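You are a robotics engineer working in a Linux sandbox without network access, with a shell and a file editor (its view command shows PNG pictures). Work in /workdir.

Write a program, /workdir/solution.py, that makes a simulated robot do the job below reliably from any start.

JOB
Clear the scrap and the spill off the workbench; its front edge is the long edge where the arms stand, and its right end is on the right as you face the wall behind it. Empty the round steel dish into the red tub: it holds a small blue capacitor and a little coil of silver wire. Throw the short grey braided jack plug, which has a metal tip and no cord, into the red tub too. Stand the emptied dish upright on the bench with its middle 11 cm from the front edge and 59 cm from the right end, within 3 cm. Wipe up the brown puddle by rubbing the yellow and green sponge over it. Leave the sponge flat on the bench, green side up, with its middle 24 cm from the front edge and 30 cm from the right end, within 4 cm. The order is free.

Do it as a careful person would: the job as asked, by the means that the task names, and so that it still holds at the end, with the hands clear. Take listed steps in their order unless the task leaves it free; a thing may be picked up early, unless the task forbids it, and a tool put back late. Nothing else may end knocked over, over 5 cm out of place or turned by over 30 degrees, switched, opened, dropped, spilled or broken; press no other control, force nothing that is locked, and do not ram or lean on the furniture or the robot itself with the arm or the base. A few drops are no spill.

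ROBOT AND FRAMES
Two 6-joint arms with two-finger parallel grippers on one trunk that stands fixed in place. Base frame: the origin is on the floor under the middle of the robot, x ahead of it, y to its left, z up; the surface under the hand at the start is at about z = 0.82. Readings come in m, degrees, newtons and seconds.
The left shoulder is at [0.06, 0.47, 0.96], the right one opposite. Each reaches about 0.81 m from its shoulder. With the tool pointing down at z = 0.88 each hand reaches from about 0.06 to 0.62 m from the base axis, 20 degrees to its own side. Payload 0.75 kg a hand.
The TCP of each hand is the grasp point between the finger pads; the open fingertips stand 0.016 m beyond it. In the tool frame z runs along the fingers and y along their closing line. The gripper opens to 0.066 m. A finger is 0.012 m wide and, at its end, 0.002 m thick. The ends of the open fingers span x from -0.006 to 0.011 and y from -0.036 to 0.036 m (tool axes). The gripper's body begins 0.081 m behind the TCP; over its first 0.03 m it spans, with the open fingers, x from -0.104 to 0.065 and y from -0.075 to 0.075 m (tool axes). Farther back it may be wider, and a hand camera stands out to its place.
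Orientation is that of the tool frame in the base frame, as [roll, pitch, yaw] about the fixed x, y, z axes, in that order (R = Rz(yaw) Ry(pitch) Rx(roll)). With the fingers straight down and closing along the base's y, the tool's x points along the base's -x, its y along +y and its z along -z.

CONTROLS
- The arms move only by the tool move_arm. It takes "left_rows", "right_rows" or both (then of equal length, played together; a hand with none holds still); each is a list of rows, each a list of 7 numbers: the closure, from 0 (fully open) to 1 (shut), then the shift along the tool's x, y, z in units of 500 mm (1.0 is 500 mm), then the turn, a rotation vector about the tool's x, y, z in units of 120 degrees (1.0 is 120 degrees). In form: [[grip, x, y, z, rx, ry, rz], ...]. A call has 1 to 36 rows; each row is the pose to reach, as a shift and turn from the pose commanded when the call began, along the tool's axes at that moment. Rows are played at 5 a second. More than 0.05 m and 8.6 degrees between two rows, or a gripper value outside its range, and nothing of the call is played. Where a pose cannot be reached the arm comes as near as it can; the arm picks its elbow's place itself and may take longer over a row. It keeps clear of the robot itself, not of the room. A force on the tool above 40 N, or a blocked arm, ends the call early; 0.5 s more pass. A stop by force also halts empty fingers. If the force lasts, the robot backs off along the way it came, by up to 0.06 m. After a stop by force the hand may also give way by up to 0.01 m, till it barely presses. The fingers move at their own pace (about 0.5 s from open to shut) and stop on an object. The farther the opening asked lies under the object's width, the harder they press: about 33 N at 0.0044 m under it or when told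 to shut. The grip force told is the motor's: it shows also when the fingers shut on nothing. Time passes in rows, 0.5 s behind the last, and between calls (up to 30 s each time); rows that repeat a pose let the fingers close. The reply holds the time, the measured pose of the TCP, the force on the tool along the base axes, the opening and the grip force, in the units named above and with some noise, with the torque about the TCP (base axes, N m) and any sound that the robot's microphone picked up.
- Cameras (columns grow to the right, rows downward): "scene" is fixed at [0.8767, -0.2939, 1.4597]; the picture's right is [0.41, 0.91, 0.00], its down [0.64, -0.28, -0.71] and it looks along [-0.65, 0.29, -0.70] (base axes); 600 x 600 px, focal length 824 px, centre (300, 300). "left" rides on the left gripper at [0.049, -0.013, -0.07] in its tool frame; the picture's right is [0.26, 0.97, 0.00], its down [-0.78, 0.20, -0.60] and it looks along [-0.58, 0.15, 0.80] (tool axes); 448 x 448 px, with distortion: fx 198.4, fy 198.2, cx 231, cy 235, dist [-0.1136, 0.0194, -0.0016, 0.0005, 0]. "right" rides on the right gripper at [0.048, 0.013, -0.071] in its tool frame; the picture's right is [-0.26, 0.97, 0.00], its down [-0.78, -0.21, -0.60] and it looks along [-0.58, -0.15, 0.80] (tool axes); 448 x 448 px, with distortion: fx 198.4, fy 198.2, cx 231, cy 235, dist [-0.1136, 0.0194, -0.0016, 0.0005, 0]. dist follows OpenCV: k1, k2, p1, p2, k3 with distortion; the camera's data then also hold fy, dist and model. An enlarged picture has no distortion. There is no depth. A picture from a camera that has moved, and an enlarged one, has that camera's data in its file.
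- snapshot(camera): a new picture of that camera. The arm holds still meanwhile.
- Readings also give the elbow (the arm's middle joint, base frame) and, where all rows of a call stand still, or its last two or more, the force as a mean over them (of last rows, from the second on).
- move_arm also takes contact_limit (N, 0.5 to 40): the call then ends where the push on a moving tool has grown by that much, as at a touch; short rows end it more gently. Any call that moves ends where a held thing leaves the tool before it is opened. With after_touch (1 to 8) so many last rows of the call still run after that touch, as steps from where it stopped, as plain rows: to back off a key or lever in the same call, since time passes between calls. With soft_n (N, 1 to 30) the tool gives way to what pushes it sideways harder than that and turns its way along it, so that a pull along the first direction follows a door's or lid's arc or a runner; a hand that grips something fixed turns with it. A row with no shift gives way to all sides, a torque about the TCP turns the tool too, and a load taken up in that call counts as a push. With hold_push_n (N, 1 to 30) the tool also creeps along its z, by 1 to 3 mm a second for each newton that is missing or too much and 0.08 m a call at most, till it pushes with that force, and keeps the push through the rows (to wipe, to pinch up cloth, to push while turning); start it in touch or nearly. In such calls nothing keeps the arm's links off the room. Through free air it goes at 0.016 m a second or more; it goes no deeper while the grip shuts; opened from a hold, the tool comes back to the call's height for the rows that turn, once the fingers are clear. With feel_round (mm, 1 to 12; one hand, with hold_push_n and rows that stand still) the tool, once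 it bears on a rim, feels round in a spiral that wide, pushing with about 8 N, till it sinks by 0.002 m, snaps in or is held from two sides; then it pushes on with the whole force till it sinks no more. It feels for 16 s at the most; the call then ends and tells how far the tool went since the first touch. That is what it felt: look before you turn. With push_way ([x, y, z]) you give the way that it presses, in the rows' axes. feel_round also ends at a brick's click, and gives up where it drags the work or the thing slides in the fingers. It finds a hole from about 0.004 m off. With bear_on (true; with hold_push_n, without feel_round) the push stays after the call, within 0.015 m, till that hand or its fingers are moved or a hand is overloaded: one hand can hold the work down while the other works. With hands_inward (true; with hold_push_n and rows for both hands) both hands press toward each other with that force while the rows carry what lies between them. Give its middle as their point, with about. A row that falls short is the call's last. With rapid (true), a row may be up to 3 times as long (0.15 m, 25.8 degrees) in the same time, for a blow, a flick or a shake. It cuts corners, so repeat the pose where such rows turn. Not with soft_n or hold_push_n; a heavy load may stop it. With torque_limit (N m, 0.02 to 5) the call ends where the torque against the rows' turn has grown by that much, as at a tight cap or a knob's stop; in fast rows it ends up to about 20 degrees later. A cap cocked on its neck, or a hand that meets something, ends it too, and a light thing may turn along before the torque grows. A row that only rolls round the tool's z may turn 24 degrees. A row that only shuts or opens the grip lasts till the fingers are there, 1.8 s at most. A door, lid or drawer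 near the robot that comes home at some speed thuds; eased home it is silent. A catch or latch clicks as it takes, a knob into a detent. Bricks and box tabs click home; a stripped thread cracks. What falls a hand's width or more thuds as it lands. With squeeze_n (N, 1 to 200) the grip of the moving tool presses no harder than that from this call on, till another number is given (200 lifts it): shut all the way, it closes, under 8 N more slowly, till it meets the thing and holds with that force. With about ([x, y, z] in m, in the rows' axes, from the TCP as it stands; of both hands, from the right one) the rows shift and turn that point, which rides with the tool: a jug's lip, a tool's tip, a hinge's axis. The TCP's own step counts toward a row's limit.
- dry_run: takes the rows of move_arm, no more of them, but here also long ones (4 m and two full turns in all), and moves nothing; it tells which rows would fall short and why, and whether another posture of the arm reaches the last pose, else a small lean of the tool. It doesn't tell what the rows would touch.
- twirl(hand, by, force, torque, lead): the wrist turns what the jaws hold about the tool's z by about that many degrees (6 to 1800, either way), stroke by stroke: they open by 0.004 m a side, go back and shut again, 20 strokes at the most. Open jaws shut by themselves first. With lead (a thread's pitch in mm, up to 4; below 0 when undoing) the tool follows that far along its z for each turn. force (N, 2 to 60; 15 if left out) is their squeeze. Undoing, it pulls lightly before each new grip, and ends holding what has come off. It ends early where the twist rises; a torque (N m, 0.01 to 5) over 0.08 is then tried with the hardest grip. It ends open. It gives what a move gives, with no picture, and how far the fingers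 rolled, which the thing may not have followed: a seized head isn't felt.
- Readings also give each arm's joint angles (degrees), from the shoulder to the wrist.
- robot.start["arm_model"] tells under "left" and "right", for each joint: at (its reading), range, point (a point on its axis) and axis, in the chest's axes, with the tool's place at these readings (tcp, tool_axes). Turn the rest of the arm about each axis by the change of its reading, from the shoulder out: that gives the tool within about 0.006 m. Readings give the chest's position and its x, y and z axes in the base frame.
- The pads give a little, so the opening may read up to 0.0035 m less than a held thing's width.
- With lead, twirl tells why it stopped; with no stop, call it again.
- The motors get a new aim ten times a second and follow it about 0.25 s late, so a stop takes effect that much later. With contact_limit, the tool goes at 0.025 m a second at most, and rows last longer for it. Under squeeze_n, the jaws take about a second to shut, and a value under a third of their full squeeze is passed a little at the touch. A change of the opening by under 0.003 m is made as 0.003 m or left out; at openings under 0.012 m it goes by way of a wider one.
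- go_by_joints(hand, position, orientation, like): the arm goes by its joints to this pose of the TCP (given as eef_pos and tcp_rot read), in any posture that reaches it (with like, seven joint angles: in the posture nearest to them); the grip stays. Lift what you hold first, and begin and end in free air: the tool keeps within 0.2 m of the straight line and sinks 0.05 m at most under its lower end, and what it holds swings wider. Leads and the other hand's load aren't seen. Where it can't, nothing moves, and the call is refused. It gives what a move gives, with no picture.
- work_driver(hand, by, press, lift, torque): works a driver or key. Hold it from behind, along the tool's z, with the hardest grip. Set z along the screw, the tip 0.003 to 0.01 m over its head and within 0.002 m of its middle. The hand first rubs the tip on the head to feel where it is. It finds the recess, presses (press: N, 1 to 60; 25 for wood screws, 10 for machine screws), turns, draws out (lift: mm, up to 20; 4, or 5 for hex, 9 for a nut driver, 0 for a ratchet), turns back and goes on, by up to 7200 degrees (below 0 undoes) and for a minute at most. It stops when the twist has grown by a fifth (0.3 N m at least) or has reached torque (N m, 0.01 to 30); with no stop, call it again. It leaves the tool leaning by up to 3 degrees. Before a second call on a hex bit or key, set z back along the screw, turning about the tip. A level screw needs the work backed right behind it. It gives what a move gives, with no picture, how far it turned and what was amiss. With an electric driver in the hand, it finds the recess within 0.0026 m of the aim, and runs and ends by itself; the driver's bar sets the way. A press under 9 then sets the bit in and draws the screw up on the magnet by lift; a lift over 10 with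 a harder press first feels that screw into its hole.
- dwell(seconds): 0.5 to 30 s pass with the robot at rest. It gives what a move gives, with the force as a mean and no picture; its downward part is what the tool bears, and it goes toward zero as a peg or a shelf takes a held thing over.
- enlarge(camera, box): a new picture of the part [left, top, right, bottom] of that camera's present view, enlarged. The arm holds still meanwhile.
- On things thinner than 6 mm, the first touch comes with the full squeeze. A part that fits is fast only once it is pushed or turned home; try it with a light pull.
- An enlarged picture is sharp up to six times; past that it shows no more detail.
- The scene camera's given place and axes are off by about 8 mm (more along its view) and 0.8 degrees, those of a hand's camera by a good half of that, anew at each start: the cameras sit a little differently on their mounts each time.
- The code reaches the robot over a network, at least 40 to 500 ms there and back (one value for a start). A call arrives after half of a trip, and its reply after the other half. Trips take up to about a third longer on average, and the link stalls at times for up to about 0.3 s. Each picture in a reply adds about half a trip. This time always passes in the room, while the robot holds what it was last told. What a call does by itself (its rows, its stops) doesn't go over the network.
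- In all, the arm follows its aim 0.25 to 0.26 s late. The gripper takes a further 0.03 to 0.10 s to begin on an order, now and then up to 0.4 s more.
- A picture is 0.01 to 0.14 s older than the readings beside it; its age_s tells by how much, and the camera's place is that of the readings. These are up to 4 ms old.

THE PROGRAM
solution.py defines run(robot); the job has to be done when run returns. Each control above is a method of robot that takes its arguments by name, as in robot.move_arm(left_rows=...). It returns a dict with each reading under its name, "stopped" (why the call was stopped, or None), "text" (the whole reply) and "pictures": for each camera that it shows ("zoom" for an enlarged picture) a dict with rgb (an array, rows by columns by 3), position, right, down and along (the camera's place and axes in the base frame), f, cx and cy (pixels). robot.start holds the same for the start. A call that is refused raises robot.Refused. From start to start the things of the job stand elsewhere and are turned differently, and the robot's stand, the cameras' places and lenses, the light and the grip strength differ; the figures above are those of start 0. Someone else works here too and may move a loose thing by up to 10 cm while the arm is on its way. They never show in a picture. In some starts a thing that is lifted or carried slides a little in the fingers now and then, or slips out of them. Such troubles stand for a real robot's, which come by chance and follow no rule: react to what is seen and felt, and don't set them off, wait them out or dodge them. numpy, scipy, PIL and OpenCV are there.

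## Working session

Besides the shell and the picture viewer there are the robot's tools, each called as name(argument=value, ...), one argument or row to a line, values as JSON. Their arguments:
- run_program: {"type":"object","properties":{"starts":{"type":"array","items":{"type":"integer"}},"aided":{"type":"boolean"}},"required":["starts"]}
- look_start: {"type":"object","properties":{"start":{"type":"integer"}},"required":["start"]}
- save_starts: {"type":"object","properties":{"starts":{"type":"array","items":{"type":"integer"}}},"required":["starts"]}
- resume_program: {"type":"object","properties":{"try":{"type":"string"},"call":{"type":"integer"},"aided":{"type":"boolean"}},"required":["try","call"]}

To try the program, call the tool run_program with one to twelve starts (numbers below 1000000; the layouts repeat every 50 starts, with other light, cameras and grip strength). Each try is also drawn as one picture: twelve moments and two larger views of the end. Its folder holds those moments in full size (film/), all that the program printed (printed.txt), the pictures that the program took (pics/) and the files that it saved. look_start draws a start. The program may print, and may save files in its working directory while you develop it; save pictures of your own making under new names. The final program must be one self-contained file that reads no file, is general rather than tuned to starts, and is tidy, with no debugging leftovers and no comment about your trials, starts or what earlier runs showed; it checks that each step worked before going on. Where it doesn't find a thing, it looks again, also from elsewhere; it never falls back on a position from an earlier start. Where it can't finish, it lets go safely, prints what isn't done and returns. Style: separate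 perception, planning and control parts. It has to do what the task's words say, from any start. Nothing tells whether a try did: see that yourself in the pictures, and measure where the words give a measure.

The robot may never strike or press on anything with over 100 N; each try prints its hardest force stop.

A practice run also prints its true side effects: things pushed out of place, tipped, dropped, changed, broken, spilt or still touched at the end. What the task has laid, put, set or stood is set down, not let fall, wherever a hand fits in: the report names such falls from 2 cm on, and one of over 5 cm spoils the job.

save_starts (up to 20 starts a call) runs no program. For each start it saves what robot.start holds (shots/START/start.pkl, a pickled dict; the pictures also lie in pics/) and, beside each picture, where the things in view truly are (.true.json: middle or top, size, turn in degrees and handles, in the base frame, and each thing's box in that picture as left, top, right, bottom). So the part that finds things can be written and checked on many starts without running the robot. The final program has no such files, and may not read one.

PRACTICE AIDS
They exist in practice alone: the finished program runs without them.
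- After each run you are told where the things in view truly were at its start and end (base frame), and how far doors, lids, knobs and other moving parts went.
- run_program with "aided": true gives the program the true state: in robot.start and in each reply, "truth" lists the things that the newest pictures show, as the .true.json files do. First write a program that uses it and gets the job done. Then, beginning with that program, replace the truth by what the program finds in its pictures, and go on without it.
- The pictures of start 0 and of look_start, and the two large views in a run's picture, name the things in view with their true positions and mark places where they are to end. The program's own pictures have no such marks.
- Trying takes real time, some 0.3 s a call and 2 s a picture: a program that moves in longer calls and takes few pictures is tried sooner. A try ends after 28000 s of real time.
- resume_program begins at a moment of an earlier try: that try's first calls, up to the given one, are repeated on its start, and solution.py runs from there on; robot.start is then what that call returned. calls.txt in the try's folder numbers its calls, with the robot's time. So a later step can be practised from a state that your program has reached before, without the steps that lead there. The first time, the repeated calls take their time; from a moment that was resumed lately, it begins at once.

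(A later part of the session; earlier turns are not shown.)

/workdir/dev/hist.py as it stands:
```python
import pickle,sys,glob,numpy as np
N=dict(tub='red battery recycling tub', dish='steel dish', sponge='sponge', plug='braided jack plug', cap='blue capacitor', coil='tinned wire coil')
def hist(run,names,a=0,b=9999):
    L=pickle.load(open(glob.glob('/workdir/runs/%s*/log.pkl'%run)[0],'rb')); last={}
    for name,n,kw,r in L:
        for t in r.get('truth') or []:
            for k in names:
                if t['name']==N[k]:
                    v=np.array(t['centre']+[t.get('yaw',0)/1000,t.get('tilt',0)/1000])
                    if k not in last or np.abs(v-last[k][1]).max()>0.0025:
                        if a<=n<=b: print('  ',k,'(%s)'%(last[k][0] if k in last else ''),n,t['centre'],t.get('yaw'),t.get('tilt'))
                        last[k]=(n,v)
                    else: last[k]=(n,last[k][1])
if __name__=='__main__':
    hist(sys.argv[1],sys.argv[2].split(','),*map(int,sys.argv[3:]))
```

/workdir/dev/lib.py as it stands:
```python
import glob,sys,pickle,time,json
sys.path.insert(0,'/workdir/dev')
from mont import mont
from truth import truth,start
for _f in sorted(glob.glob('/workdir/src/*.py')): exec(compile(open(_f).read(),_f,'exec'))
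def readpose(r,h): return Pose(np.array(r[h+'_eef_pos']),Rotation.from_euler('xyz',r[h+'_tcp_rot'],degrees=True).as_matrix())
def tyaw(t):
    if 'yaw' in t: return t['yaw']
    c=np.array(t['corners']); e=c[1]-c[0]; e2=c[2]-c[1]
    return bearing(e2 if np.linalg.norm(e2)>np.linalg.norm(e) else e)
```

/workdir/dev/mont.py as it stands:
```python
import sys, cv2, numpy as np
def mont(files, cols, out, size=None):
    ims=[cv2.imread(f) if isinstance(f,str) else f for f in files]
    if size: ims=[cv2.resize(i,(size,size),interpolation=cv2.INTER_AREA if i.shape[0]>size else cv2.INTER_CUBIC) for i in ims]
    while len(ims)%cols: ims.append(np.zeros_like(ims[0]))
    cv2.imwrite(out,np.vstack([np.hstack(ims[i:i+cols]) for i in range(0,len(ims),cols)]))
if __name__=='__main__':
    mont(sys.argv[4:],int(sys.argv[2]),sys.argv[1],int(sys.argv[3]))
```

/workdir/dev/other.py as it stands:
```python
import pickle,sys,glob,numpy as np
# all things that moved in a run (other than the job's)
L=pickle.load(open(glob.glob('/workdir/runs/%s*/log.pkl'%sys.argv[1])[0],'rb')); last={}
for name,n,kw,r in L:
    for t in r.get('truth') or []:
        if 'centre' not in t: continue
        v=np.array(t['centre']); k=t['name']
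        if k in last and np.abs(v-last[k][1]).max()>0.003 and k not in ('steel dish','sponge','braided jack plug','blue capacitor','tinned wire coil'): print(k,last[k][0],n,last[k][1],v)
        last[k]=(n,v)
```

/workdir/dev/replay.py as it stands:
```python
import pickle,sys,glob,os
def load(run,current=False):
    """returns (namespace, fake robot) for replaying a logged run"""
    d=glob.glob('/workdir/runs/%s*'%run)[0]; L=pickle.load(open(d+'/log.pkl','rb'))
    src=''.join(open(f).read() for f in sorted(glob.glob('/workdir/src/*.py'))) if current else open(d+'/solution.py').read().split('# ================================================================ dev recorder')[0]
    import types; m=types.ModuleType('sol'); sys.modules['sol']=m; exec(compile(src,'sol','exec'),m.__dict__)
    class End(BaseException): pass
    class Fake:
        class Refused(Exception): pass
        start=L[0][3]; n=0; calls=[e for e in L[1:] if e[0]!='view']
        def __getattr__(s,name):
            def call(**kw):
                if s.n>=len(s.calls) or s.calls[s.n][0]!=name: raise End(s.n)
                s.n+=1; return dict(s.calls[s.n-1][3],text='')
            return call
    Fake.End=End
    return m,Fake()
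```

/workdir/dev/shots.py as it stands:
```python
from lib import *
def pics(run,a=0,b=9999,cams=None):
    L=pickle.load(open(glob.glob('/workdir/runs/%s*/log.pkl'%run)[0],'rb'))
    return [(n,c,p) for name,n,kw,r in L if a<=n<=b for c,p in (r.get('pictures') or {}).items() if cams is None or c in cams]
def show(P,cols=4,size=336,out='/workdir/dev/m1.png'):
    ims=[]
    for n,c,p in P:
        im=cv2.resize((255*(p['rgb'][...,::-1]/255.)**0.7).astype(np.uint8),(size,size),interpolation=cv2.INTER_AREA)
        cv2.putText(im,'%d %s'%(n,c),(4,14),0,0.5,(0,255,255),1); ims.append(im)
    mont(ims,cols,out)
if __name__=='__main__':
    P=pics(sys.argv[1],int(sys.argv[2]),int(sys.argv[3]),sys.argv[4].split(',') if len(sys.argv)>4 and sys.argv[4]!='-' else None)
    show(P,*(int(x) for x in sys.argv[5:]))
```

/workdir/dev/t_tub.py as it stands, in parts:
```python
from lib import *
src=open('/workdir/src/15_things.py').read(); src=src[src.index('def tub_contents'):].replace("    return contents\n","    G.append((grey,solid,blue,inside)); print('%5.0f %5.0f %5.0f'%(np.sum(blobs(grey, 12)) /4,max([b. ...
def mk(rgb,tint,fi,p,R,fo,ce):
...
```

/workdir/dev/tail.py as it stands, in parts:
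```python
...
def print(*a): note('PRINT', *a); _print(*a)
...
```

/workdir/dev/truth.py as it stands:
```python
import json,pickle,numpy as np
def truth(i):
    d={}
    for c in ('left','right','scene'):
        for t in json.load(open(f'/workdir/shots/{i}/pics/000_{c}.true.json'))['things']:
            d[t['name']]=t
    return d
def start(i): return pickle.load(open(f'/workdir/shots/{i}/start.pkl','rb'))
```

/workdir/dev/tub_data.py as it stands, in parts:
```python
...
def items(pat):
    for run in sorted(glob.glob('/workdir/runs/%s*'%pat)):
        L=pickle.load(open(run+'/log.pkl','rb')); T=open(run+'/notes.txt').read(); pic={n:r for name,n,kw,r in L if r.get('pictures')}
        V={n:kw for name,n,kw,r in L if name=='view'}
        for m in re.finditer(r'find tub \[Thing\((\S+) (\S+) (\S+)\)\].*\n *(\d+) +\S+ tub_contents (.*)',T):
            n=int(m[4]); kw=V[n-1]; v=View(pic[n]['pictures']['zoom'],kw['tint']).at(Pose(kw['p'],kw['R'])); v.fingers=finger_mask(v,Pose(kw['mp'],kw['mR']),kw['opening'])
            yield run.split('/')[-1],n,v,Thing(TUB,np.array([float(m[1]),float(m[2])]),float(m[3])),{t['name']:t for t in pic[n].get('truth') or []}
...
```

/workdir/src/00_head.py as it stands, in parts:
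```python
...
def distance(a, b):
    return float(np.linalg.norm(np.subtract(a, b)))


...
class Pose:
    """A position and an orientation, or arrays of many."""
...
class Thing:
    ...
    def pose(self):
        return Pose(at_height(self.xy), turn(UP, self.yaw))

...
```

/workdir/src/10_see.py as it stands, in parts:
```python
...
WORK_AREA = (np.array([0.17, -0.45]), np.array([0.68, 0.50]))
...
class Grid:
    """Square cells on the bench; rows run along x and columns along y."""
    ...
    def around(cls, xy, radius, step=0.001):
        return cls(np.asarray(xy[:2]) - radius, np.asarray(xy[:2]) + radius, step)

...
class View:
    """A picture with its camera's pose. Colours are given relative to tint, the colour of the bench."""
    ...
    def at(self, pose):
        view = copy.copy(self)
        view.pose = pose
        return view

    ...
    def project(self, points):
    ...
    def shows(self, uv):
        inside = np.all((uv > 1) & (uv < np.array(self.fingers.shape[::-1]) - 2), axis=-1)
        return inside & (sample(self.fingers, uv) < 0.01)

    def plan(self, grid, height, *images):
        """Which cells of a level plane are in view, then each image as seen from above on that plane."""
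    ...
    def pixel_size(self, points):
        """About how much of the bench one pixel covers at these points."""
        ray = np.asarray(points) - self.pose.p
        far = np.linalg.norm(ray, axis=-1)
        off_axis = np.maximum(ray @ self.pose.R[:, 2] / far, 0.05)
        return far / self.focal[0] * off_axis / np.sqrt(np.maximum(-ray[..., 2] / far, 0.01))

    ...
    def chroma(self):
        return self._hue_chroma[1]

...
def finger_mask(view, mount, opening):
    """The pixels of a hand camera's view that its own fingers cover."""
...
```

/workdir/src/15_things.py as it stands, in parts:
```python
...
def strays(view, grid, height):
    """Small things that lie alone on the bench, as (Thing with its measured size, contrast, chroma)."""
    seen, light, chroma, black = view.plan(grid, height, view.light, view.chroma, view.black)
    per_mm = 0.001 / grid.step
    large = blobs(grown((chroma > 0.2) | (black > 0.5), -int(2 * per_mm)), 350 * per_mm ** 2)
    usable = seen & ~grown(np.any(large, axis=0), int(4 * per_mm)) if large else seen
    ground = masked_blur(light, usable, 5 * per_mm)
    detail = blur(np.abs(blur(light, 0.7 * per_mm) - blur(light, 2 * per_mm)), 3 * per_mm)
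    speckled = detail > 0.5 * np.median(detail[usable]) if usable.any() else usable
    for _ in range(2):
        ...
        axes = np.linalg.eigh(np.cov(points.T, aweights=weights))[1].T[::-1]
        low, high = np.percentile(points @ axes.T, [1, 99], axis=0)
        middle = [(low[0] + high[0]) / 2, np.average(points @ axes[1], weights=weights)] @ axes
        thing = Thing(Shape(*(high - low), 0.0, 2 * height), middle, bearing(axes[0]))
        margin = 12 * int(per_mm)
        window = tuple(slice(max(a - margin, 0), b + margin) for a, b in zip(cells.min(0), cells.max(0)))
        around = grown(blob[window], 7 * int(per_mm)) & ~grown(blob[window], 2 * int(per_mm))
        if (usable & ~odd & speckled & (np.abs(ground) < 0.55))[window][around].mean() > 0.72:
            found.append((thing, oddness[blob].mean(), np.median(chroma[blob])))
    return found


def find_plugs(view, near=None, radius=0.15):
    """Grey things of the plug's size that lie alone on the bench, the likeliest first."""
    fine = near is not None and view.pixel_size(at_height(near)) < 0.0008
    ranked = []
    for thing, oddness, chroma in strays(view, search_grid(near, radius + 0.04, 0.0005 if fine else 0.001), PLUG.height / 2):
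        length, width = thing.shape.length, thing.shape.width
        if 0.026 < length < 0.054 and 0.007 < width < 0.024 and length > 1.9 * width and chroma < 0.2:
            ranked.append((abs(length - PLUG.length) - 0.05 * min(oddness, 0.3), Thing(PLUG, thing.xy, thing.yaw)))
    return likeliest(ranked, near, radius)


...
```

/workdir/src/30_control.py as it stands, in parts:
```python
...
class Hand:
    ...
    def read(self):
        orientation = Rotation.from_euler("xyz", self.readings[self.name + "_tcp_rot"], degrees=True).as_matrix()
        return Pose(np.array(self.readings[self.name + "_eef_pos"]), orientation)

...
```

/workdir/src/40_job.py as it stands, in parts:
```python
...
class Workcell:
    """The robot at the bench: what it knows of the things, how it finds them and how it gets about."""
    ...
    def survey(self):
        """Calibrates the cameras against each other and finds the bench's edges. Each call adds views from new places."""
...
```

```bash
cd /workdir/dev; cat > survey_data.py <<'E'
import replay,glob,pickle,os,sys
import numpy as np
for d in sorted(glob.glob('/workdir/runs/01[34]_*')):
    name=os.path.basename(d)
    m,rb=replay.load(name+'/..'+'/'+name if False else name+'', True) if False else replay.load(name if not name.endswith('start1') else name[:-1]+'[1]', True)
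    got=[]
    fe=m.find_edges
    def f(views): got.append(views); return fe(views)
    m.find_edges=f
    c=m.Workcell(rb); c.survey()
    V=[dict(rgb=v.rgb,p=v.pose.p,R=v.pose.R,focal=v.focal,centre=v.centre,distortion=v.distortion,fingers=v.fingers,tint=v.tint) for v in got[0]]
    pickle.dump((V,(c.edges.corner,c.edges.inward,c.edges.leftward)),open('survey/%s.pkl'%name,'wb')); print(name,len(V),c.edges.corner)
E
sed -i "s#d=glob.glob('/workdir/runs/%s\*'%run)\[0\]#d=sorted(glob.glob('/workdir/runs/%s*'%run))[0]#" replay.py
sed -i "s#glob.glob('/workdir/runs/%s\*/log.pkl'%run)\[0\]#sorted(glob.glob('/workdir/runs/%s*/log.pkl'%run))[0]#" hist.py shots.py
sed -i "s#glob.glob('/workdir/runs/%s\*/log.pkl'%sys.argv\[1\])\[0\]#sorted(glob.glob('/workdir/runs/%s*/log.pkl'%sys.argv[1]))[0]#" other.py
sed -i 's#m,rb=replay.load.*#m,rb=replay.load(name,True)#' survey_data.py
mkdir -p survey; time python survey_data.py; python shots.py 014_start22 0 16 - 3 448
```

```text
013_start14 5 [ 0.294 -0.539]
013_start2 6 [ 0.24  -0.444]
013_start5 6 [ 0.192 -0.438]
013_start6 5 [ 0.29826697 -0.4403703 ]
013_start8 6 [ 0.246 -0.491]
013_start9 6 [ 0.29528225 -0.53732709]
014_start1 6 [ 0.24761934 -0.49119381]
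014_start13 6 [ 0.23971844 -0.43813245]
014_start22 6 [ 0.19121149 -0.54310975]
014_start7 6 [ 0.24070268 -0.48766035]
real	5m24.825s
user	4m23.985s
sys	1m6.556s
```

View /workdir/dev/m1.png

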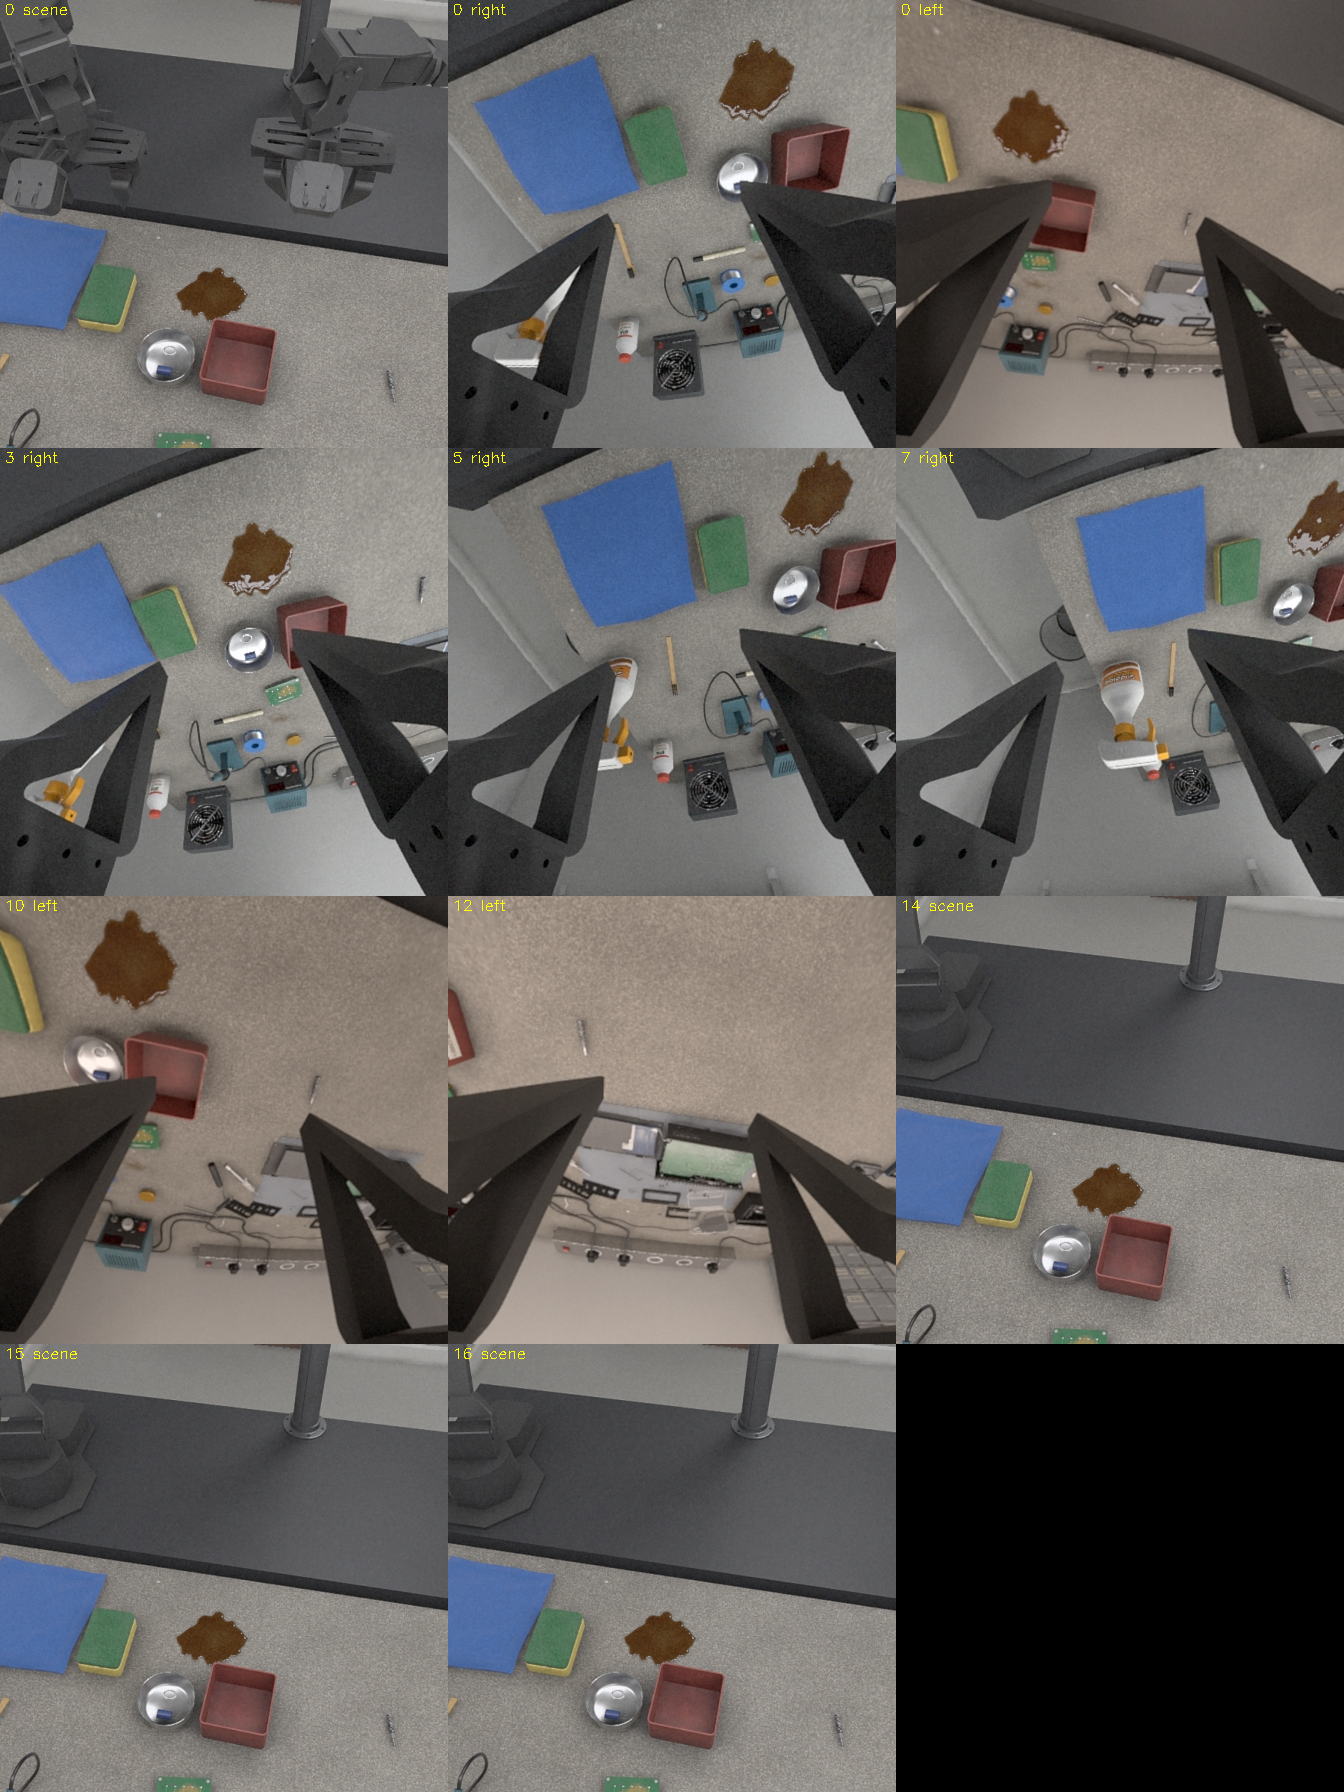

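```bash
cd /workdir; grep -n "plan_pinch\|plan_drop\|grip \|find tub" runs/014_start1/notes.txt | sed -n 1,30p | cut -c1-180; python dev/hist.py 014_start1 tub,cap | head -20
```

```text
11: 15  16.5 find tub [Thing(0.4778 0.1376 104.8)] true [[0.475, 0.138, 0.847], -165, 0]
15: 17  16.5 find tub [Thing(0.4778 0.1377 104.9)] true [[0.475, 0.138, 0.847], -165, 0]
18: 19  16.5 plan_pinch left 0.1782 Pose([0.    0.    0.015] yaw -180.0 tilt 0.0)
30: 29  72.9 grip left [0] 0.0063 33.1
32: 30  75.0 plan_drop 0.953 Pose([0.4778 0.1377 0.871 ] yaw -68.5 tilt 0.0)
36: 33  83.0 find tub [Thing(0.4783 0.1386 14.8)] true [[0.475, 0.138, 0.847], -165, 0]
38: 34  83.0 plan_drop 0.9477 Pose([0.4783 0.1386 0.871 ] yaw -68.4 tilt 0.0)
42: 37  92.4 grip left [0.022] 0.0222 0.1
50: 43 108.7 find tub [Thing(0.4782 0.1385 104.9)] true [[0.475, 0.138, 0.847], -165, 0]
54: 47 118.6 find tub [Thing(0.4778 0.1376 104.8)] true [[0.475, 0.138, 0.847], -165, 0]
59: 49 118.6 find tub [Thing(0.4778 0.1377 14.8)] true [[0.475, 0.138, 0.847], -165, 0]
73: 61 144.9 grip right [0] 0.003 32.6
80: 65 151.1 find tub [Thing(0.4787 0.1400 15.4)] true [[0.475, 0.138, 0.847], -165, 0]
99: 82 199.5 grip right [0.022] 0.0215 0
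110: 91 224.0 find tub [Thing(0.4782 0.1384 104.9)] true [[0.475, 0.138, 0.847], -165, 0]
118: 96 233.9 find tub [Thing(0.4783 0.1388 104.8)] true [[0.475, 0.138, 0.847], -165, 0]
122:100 243.6 find tub [Thing(0.4778 0.1377 14.8)] true [[0.475, 0.138, 0.847], -165, 0]
133:106 257.4 find tub [Thing(0.4783 0.1385 104.9)] true [[0.475, 0.138, 0.847], -165, 0]
141:111 267.4 find tub [Thing(0.4782 0.1388 104.8)] true [[0.475, 0.138, 0.847], -165, 0]
147:117 277.3 find tub [Thing(0.4777 0.1377 104.8)] true [[0.475, 0.138, 0.847], -165, 0]
150:119 277.3 plan_pinch right 0.0503 Pose([0.    0.    0.015] yaw 0.0 tilt 0.0)
165:132 303.8 grip right [0] 0.0111 33.6
167:133 305.9 plan_drop 203.9 Pose([0.4777 0.1377 0.871 ] yaw 25.5 tilt 0.0)
175:139 315.5 grip right [0.0315] 0.0311 0.1
177:141 320.3 grip right [0.0511] 0.0511 0
181:145 330.1 find tub [Thing(0.4777 0.1377 104.8)] true [[0.475, 0.138, 0.847], -165, 0]
192:151 344.5 find tub [Thing(0.4783 0.1384 104.8)] true [[0.475, 0.138, 0.847], -165, 0]
200:156 354.7 find tub [Thing(0.4781 0.1388 104.9)] true [[0.475, 0.138, 0.847], -165, 0]
206:162 364.6 find tub [Thing(0.4777 0.1377 104.8)] true [[0.475, 0.138, 0.847], -165, 0]
209:164 364.6 plan_pinch right 0.1014 Pose([0.    0.    0.015] yaw 0.0 tilt 0.0)
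   cap () 0 [0.497, -0.074, 0.83] -90.0 0
   tub () 0 [0.475, 0.138, 0.847] -165.0 0
   cap (60) 61 [0.499, -0.07, 0.834] -88.0 7
   cap (61) 62 [0.498, -0.069, 0.854] -88.0 12
   cap (63) 64 [0.453, -0.051, 0.911] -88.0 1
   cap (67) 68 [0.456, -0.057, 0.922] -110.0 52
   cap (68) 69 [0.457, -0.06, 0.921] -115.0 60
   cap (70) 71 [0.479, -0.115, 0.84] 80.0 62
   cap (71) 72 [0.476, -0.129, 0.832] 79.0 23
   cap (72) 73 [0.48, -0.131, 0.826] 76.0 36
   cap (132) 133 [0.481, -0.135, 0.847] 76.0 36
   cap (133) 134 [0.481, -0.135, 0.863] 76.0 36
   cap (134) 135 [0.482, -0.131, 0.847] 76.0 36
   cap (136) 137 [0.481, -0.134, 0.826] 76.0 36
   cap (173) 174 [0.481, -0.139, 0.827] 75.0 15
   cap (174) 175 [0.479, -0.137, 0.847] 76.0 15
   cap (175) 176 [0.482, -0.139, 0.852] 76.0 15
   cap (176) 177 [0.481, -0.14, 0.866] 76.0 15
   cap (177) 178 [0.482, -0.137, 0.849] 75.0 15
   cap (179) 180 [0.481, -0.139, 0.827] 75.0 15
```

```bash
cd /workdir/dev; cat > coil_data.py <<'E'
from lib import *
D=[]
for run in sorted(glob.glob('/workdir/runs/014_*')):
    L=pickle.load(open(run+'/log.pkl','rb')); pic={n:(name,kw,r) for name,n,kw,r in L if r.get('pictures')}
    vs={n:kw for name,n,kw,r in L if name=='view'}; last=None; coil=None; cap=None
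    for n in sorted(pic):
        name,kw,r=pic[n]
        for t in r.get('truth') or []:
            if t['name']=='tinned wire coil': coil=t
        if n in vs:
            last=vs[n]; v=View(r['pictures'][last['hand']],last['tint']).at(Pose(last['p'],last['R']))
        elif name=='enlarge' and last: v=View(r['pictures']['zoom'],last['tint']).at(Pose(last['p'],last['R']))
        else: continue
        if last['hand']!='scene': v.fingers=finger_mask(v,Pose(last['mp'],last['mR']),last['opening'])
        if coil and coil['centre'][2]<0.829 and n>85 and v.shows(v.project(np.array(coil['centre']))) and v.pixel_size(np.array(coil['centre']))<0.0022:
            D.append((run[-7:],n,last['hand']+('' if n in vs else ' zoom'),dict(rgb=v.rgb,p=v.pose.p,R=v.pose.R,focal=v.focal,centre=v.centre,distortion=v.distortion,fingers=v.fingers,tint=v.tint),coil))
pickle.dump(D,open('coil.pkl','wb')); print(len(D))
E
python coil_data.py
cat >> lib.py <<'E'
def mkview(d):
    v=View.__new__(View); v.__dict__.update({k:x for k,x in d.items() if k not in 'pR'}); v.pose=Pose(d['p'],d['R']); return v
E
cat > t_coil0.py <<'E'
from lib import *
D=pickle.load(open('coil.pkl','rb')); ims=[]; seen=Counter()
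for run,n,kind,d,t in D:
    v=mkview(d); px=v.pixel_size(np.array(t['centre'])); key=(run,kind,round(np.log(px)*2))
    seen[key]+=1
    if seen[key]>1: continue
    g=Grid.around(t['centre'],0.03,0.0003); s,im=v.plan(g,0.005,v.rgb.astype(np.float32))
    im=np.clip(255*(im[...,::-1]/255)**0.7,0,255).astype(np.uint8); im=cv2.resize(im,(200,200))
    cv2.putText(im,'%s %d %s %.1f'%(run[-2:],n,kind,px*1000),(2,12),0,0.4,(0,255,255),1); ims.append(im)
print(len(ims)); mont(ims,7,'m1.png')
E
python t_coil0.py
```

```text
Traceback (most recent call last):
  File "/workdir/dev/coil_data.py", line 15, in <module>
    if coil and coil['centre'][2]<0.829 and n>85 and v.shows(v.project(np.array(coil['centre']))) and v.pixel_size(np.array(coil['centre']))<0.0022:
                                                     ~~~~~~~^^^^^^^^^^^^^^^^^^^^^^^^^^^^^^^^^^^^^
  File "/workdir/src/10_see.py", line 109, in shows
    return inside & (sample(self.fingers, uv) < 0.01)
                     ~~~~~~^^^^^^^^^^^^^^^^^^
  File "/workdir/src/10_see.py", line 32, in sample
    return map_coordinates(np.asarray(image, np.float32), np.moveaxis(uv[..., ::-1], -1, 0), order=1, mode="nearest")
RuntimeError: input and output rank must be > 0
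Traceback (most recent call last):
  File "/workdir/dev/t_coil0.py", line 2, in <module>
    D=pickle.load(open('coil.pkl','rb')); ims=[]; seen=Counter()
                  ~~~~^^^^^^^^^^^^^^^^^
FileNotFoundError: [Errno 2] No such file or directory: 'coil.pkl'
```

View /workdir/dev/m1.png

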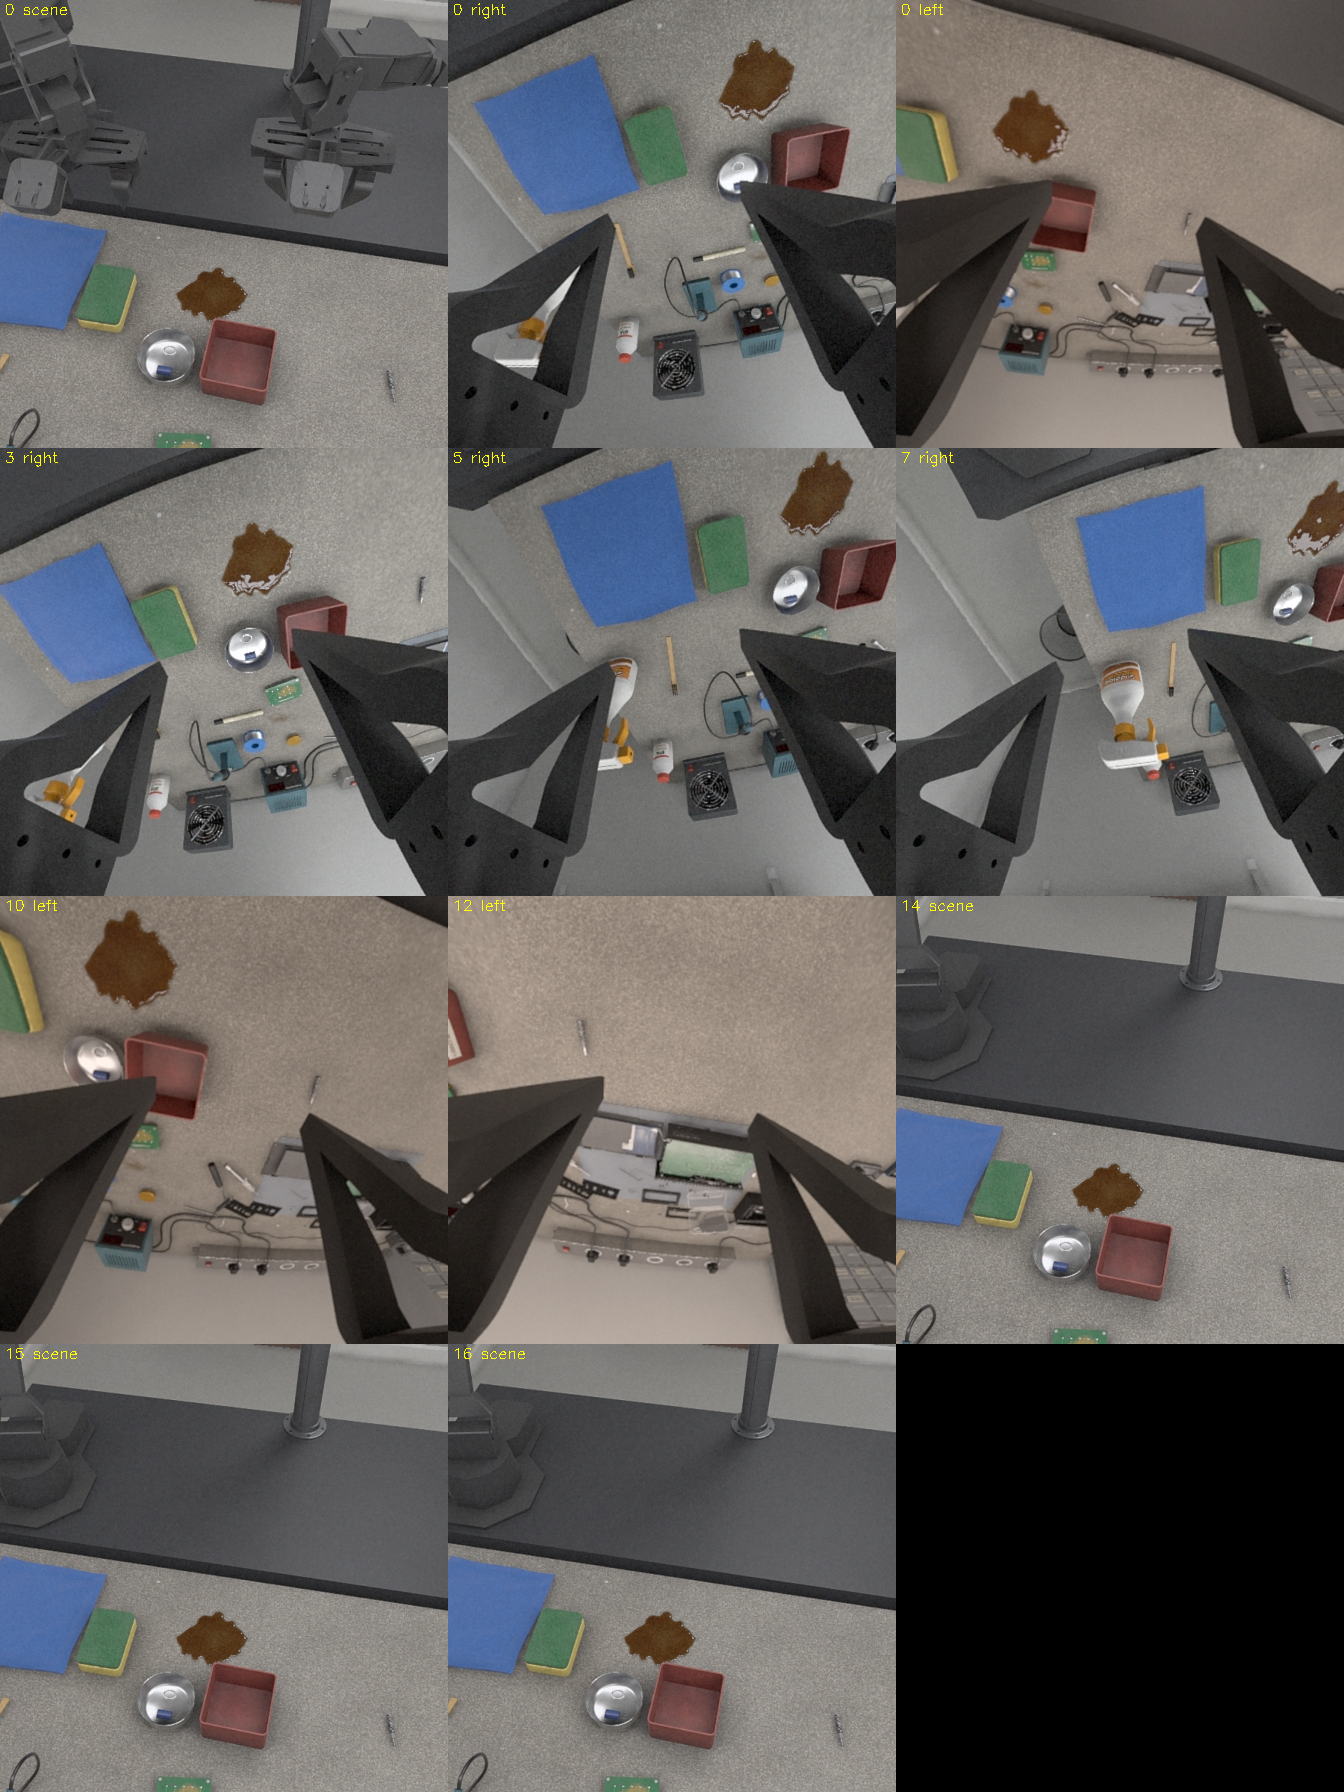

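```bash
cd /workdir/dev; sed -i "s/v.shows(v.project(np.array(coil\['centre'\])))/v.shows(v.project(np.array([coil['centre']])))[0]/" coil_data.py; python coil_data.py && python t_coil0.py
```

```text
114
25
```

View /workdir/dev/m1.png

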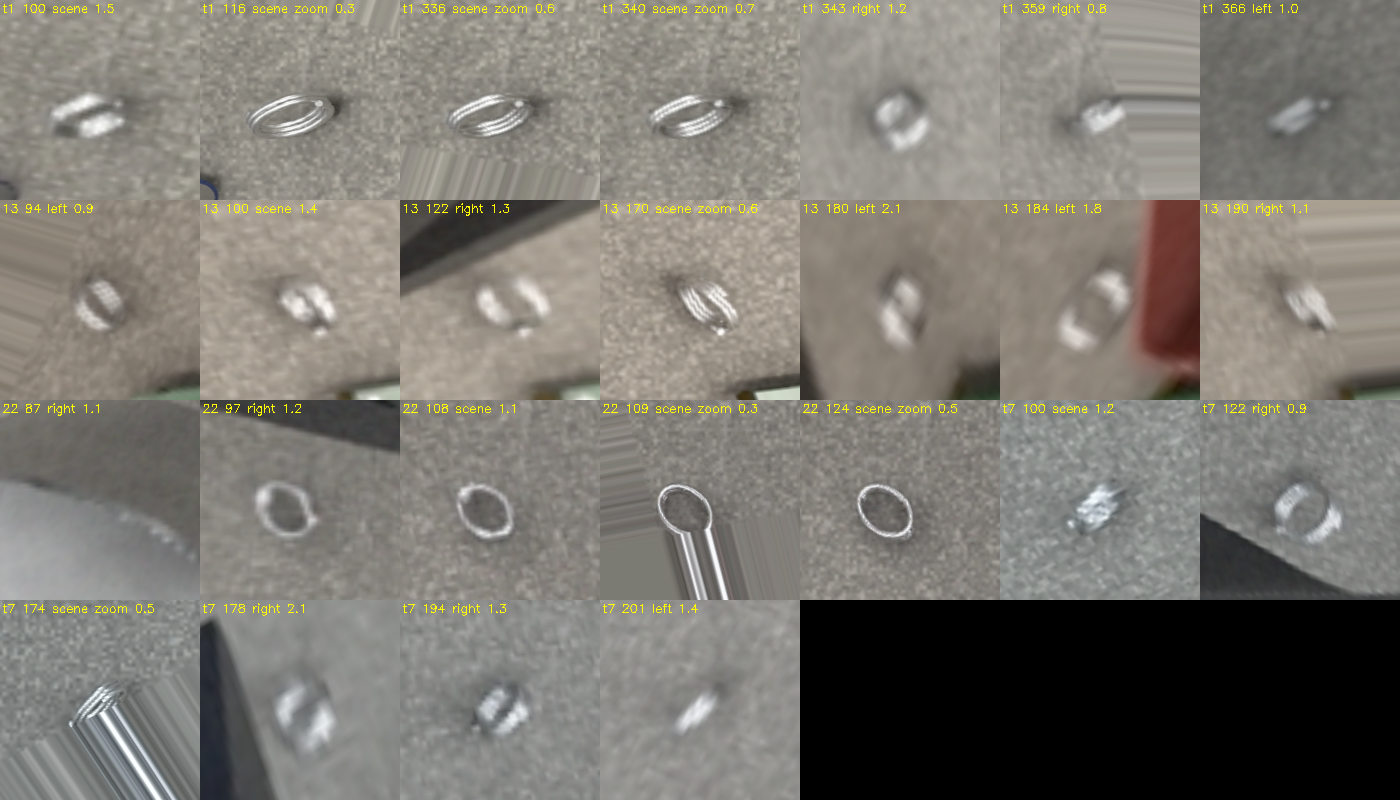

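```bash
cd /workdir; python - <<'E'
import re
s=open('src/15_things.py').read()
s=s.replace('''    """Small things that lie alone on the bench, as (Thing with its measured size, contrast, chroma)."""''','''    """Small things that lie alone on the bench, as (Thing with its measured size, contrast, gleam, chroma)."""''')
s=s.replace('''found.append((thing, oddness[blob].mean(), np.median(chroma[blob])))''','''found.append((thing, oddness[blob].mean(), np.percentile((light - ground)[blob], 90), np.median(chroma[blob])))''')
s=s.replace('''for thing, oddness, chroma in strays(''','''for thing, oddness, _, chroma in strays(''')
open('src/15_things.py','w').write(s)
E
cd dev; cat > t_coil1.py <<'E'
from lib import *
D=pickle.load(open('coil.pkl','rb')); seen=Counter()
for run,n,kind,d,t in D:
    v=mkview(d); px=v.pixel_size(np.array(t['centre'])); key=(run,kind,round(np.log(px)*2))
    seen[key]+=1
    if seen[key]>1: continue
    S=strays(v,Grid(*WORK_AREA),0.005)
    f=lambda s:'(%.3f %.3f L%.0f W%.0f o%.2f g%.2f c%.2f)'%(*s[0].xy,s[0].shape.length*1e3,s[0].shape.width*1e3,*s[1:])
    print(run[-2:],n,kind,'%.1f'%(px*1e3),'HIT',[f(s) for s in S if distance(s[0].xy,t['centre'][:2])<0.012],'other',[f(s) for s in S if distance(s[0].xy,t['centre'][:2])>=0.012])
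E
python t_coil1.py
```

```text
t1 100 scene 1.5 HIT ['(0.463 -0.085 L29 W15 o0.31 g0.65 c0.04)'] other ['(0.352 0.135 L69 W24 o0.26 g-0.11 c0.02)', '(0.486 -0.126 L36 W18 o0.30 g-0.12 c0.22)', '(0.615 0.209 L17 W12 o0.35 g-0.07 c0.05)', '(0.571 0.212 L14 W8 o0.18 g0.24 c0.05)', '(0.358 0.042 L14 W5 o0.16 g0.26 c0.05)']
t1 116 scene zoom 0.3 HIT ['(0.463 -0.084 L31 W15 o0.25 g0.43 c0.02)'] other ['(0.485 -0.125 L38 W19 o0.29 g-0.11 c0.18)']
t1 336 scene zoom 0.6 HIT ['(0.463 -0.084 L31 W15 o0.26 g0.49 c0.02)'] other []
t1 340 scene zoom 0.7 HIT ['(0.463 -0.084 L32 W15 o0.27 g0.50 c0.03)'] other ['(0.485 -0.135 L38 W19 o0.29 g-0.15 c0.15)', '(0.365 0.132 L53 W20 o0.34 g-0.12 c0.02)', '(0.360 0.112 L55 W15 o0.27 g0.65 c0.05)', '(0.357 0.040 L9 W6 o0.16 g0.26 c0.05)']
t1 343 right 1.2 HIT ['(0.463 -0.088 L24 W22 o0.22 g0.33 c0.03)'] other ['(0.484 -0.136 L31 W22 o0.35 g-0.08 c0.26)', '(0.568 -0.393 L58 W20 o0.13 g0.20 c0.02)', '(0.627 -0.431 L61 W10 o0.14 g0.27 c0.01)', '(0.245 -0.212 L19 W9 o0.12 g0.12 c0.02)']
t1 359 right 0.8 HIT ['(0.464 -0.089 L22 W16 o0.24 g0.40 c0.02)'] other ['(0.651 -0.229 L59 W37 o0.53 g0.01 c0.01)', '(0.485 -0.138 L31 W19 o0.26 g-0.09 c0.25)']
t1 366 left 1.0 HIT ['(0.463 -0.083 L26 W15 o0.21 g0.45 c0.03)'] other ['(0.651 -0.254 L59 W29 o0.44 g-0.05 c0.02)', '(0.659 0.111 L50 W21 o0.42 g-0.12 c0.04)', '(0.660 0.154 L68 W15 o0.29 g0.58 c0.05)', '(0.610 0.206 L91 W14 o0.19 g-0.12 c0.04)', '(0.485 -0.133 L31 W20 o0.28 g-0.10 c0.25)']
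13 94 left 0.9 HIT ['(0.554 -0.029 L22 W20 o0.24 g0.45 c0.02)'] other ['(0.658 0.160 L51 W22 o0.46 g-0.08 c0.03)', '(0.659 0.205 L71 W16 o0.29 g0.62 c0.04)', '(0.588 0.256 L67 W15 o0.21 g-0.02 c0.03)', '(0.651 0.261 L19 W14 o0.18 g-0.07 c0.05)', '(0.677 0.003 L19 W8 o0.14 g-0.11 c0.12)']
13 100 scene 1.4 HIT ['(0.554 -0.031 L27 W19 o0.23 g0.40 c0.02)'] other ['(0.585 -0.150 L32 W20 o0.35 g-0.03 c0.18)', '(0.182 -0.279 L36 W14 o0.53 g0.02 c0.07)', '(0.176 -0.215 L16 W15 o0.61 g0.04 c0.07)', '(0.332 0.211 L22 W9 o0.22 g0.46 c0.05)', '(0.619 0.060 L9 W8 o0.25 g0.57 c0.11)', '(0.644 0.001 L10 W6 o0.20 g0.39 c0.02)']
13 122 right 1.3 HIT [] other ['(0.588 -0.153 L44 W30 o0.23 g0.07 c0.04)', '(0.630 0.394 L21 W15 o0.16 g0.32 c0.14)', '(0.574 0.254 L18 W17 o0.13 g-0.11 c0.05)', '(0.575 0.058 L13 W8 o0.17 g0.37 c0.10)', '(0.475 -0.151 L17 W6 o0.08 g0.18 c0.01)']
13 170 scene zoom 0.6 HIT ['(0.554 -0.031 L27 W17 o0.25 g0.44 c0.02)'] other []
13 180 left 2.1 HIT ['(0.555 -0.030 L28 W17 o0.25 g0.52 c0.03)'] other ['(0.659 0.205 L73 W16 o0.23 g0.46 c0.05)', '(0.658 0.160 L52 W22 o0.44 g-0.09 c0.02)', '(0.242 0.137 L126 W10 o0.14 g0.11 c0.02)', '(0.547 0.388 L62 W5 o0.12 g-0.12 c0.07)', '(0.245 -0.059 L35 W11 o0.12 g0.21 c0.02)', '(0.550 0.327 L36 W5 o0.12 g-0.11 c0.07)', '(0.552 0.277 L34 W6 o0.12 g-0.11 c0.07)', '(0.677 0.006 L21 W5 o0.13 g-0.13 c0.13)', '(0.545 0.438 L15 W5 o0.12 g-0.12 c0.07)']
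13 184 left 1.8 HIT [] other ['(0.549 0.352 L175 W7 o0.16 g-0.09 c0.07)', '(0.678 0.007 L14 W4 o0.13 g-0.15 c0.14)']
13 190 right 1.1 HIT [] other ['(0.588 -0.368 L54 W7 o0.16 g-0.14 c0.02)', '(0.627 -0.432 L36 W18 o0.15 g0.17 c0.04)', '(0.654 -0.285 L15 W7 o0.24 g-0.06 c0.02)', '(0.612 -0.399 L12 W5 o0.14 g-0.19 c0.01)']
22 87 right 1.1 HIT [] other ['(0.435 -0.206 L49 W50 o0.18 g0.40 c0.07)', '(0.498 -0.280 L26 W6 o0.17 g0.32 c0.06)', '(0.397 -0.116 L33 W6 o0.13 g0.24 c0.01)', '(0.649 0.320 L17 W8 o0.27 g0.02 c0.16)', '(0.431 -0.136 L20 W7 o0.18 g0.35 c0.06)', '(0.418 -0.168 L20 W6 o0.19 g-0.07 c0.04)', '(0.441 -0.254 L18 W7 o0.13 g0.10 c0.05)']
22 97 right 1.2 HIT ['(0.426 -0.155 L23 W18 o0.25 g0.40 c0.04)'] other ['(0.503 -0.444 L33 W20 o0.21 g0.45 c0.03)']
22 108 scene 1.1 HIT ['(0.427 -0.156 L22 W17 o0.28 g0.43 c0.04)'] other ['(0.555 -0.298 L50 W36 o0.56 g0.07 c0.02)', '(0.275 0.050 L68 W44 o0.32 g0.80 c0.07)', '(0.254 0.031 L42 W9 o0.24 g0.49 c0.05)', '(0.290 0.004 L18 W5 o0.17 g0.27 c0.06)']
22 109 scene zoom 0.3 HIT [] other []
22 124 scene zoom 0.5 HIT ['(0.428 -0.155 L23 W18 o0.24 g0.36 c0.02)'] other []
t7 100 scene 1.2 HIT ['(0.582 -0.110 L22 W13 o0.29 g0.57 c0.04)'] other ['(0.322 0.097 L56 W39 o0.28 g0.74 c0.05)', '(0.518 -0.242 L32 W20 o0.25 g0.03 c0.41)', '(0.311 0.073 L36 W8 o0.24 g0.51 c0.04)']
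t7 122 right 0.9 HIT [] other ['(0.654 -0.253 L59 W12 o0.53 g-0.04 c0.02)', '(0.514 -0.242 L30 W22 o0.23 g0.02 c0.21)']
t7 174 scene zoom 0.5 HIT [] other ['(0.616 -0.235 L55 W22 o0.56 g-0.02 c0.01)']
t7 178 right 2.1 HIT [] other ['(0.651 -0.247 L70 W30 o0.56 g-0.01 c0.02)', '(0.658 0.150 L71 W14 o0.23 g0.37 c0.04)', '(0.541 -0.392 L46 W15 o0.15 g0.23 c0.02)', '(0.627 -0.438 L40 W10 o0.14 g0.28 c0.02)', '(0.582 -0.403 L31 W8 o0.13 g0.13 c0.02)', '(0.662 -0.339 L15 W8 o0.28 g-0.07 c0.02)', '(0.245 -0.209 L15 W7 o0.12 g0.21 c0.01)', '(0.603 -0.419 L15 W7 o0.11 g0.18 c0.03)']
t7 194 right 1.3 HIT ['(0.582 -0.112 L23 W19 o0.26 g0.46 c0.03)'] other ['(0.642 -0.335 L33 W21 o0.74 g-0.05 c0.06)']
t7 201 left 1.4 HIT ['(0.580 -0.108 L25 W11 o0.27 g0.61 c0.02)'] other ['(0.659 0.111 L49 W20 o0.49 g-0.10 c0.04)', '(0.661 0.154 L67 W16 o0.31 g0.65 c0.04)']
```

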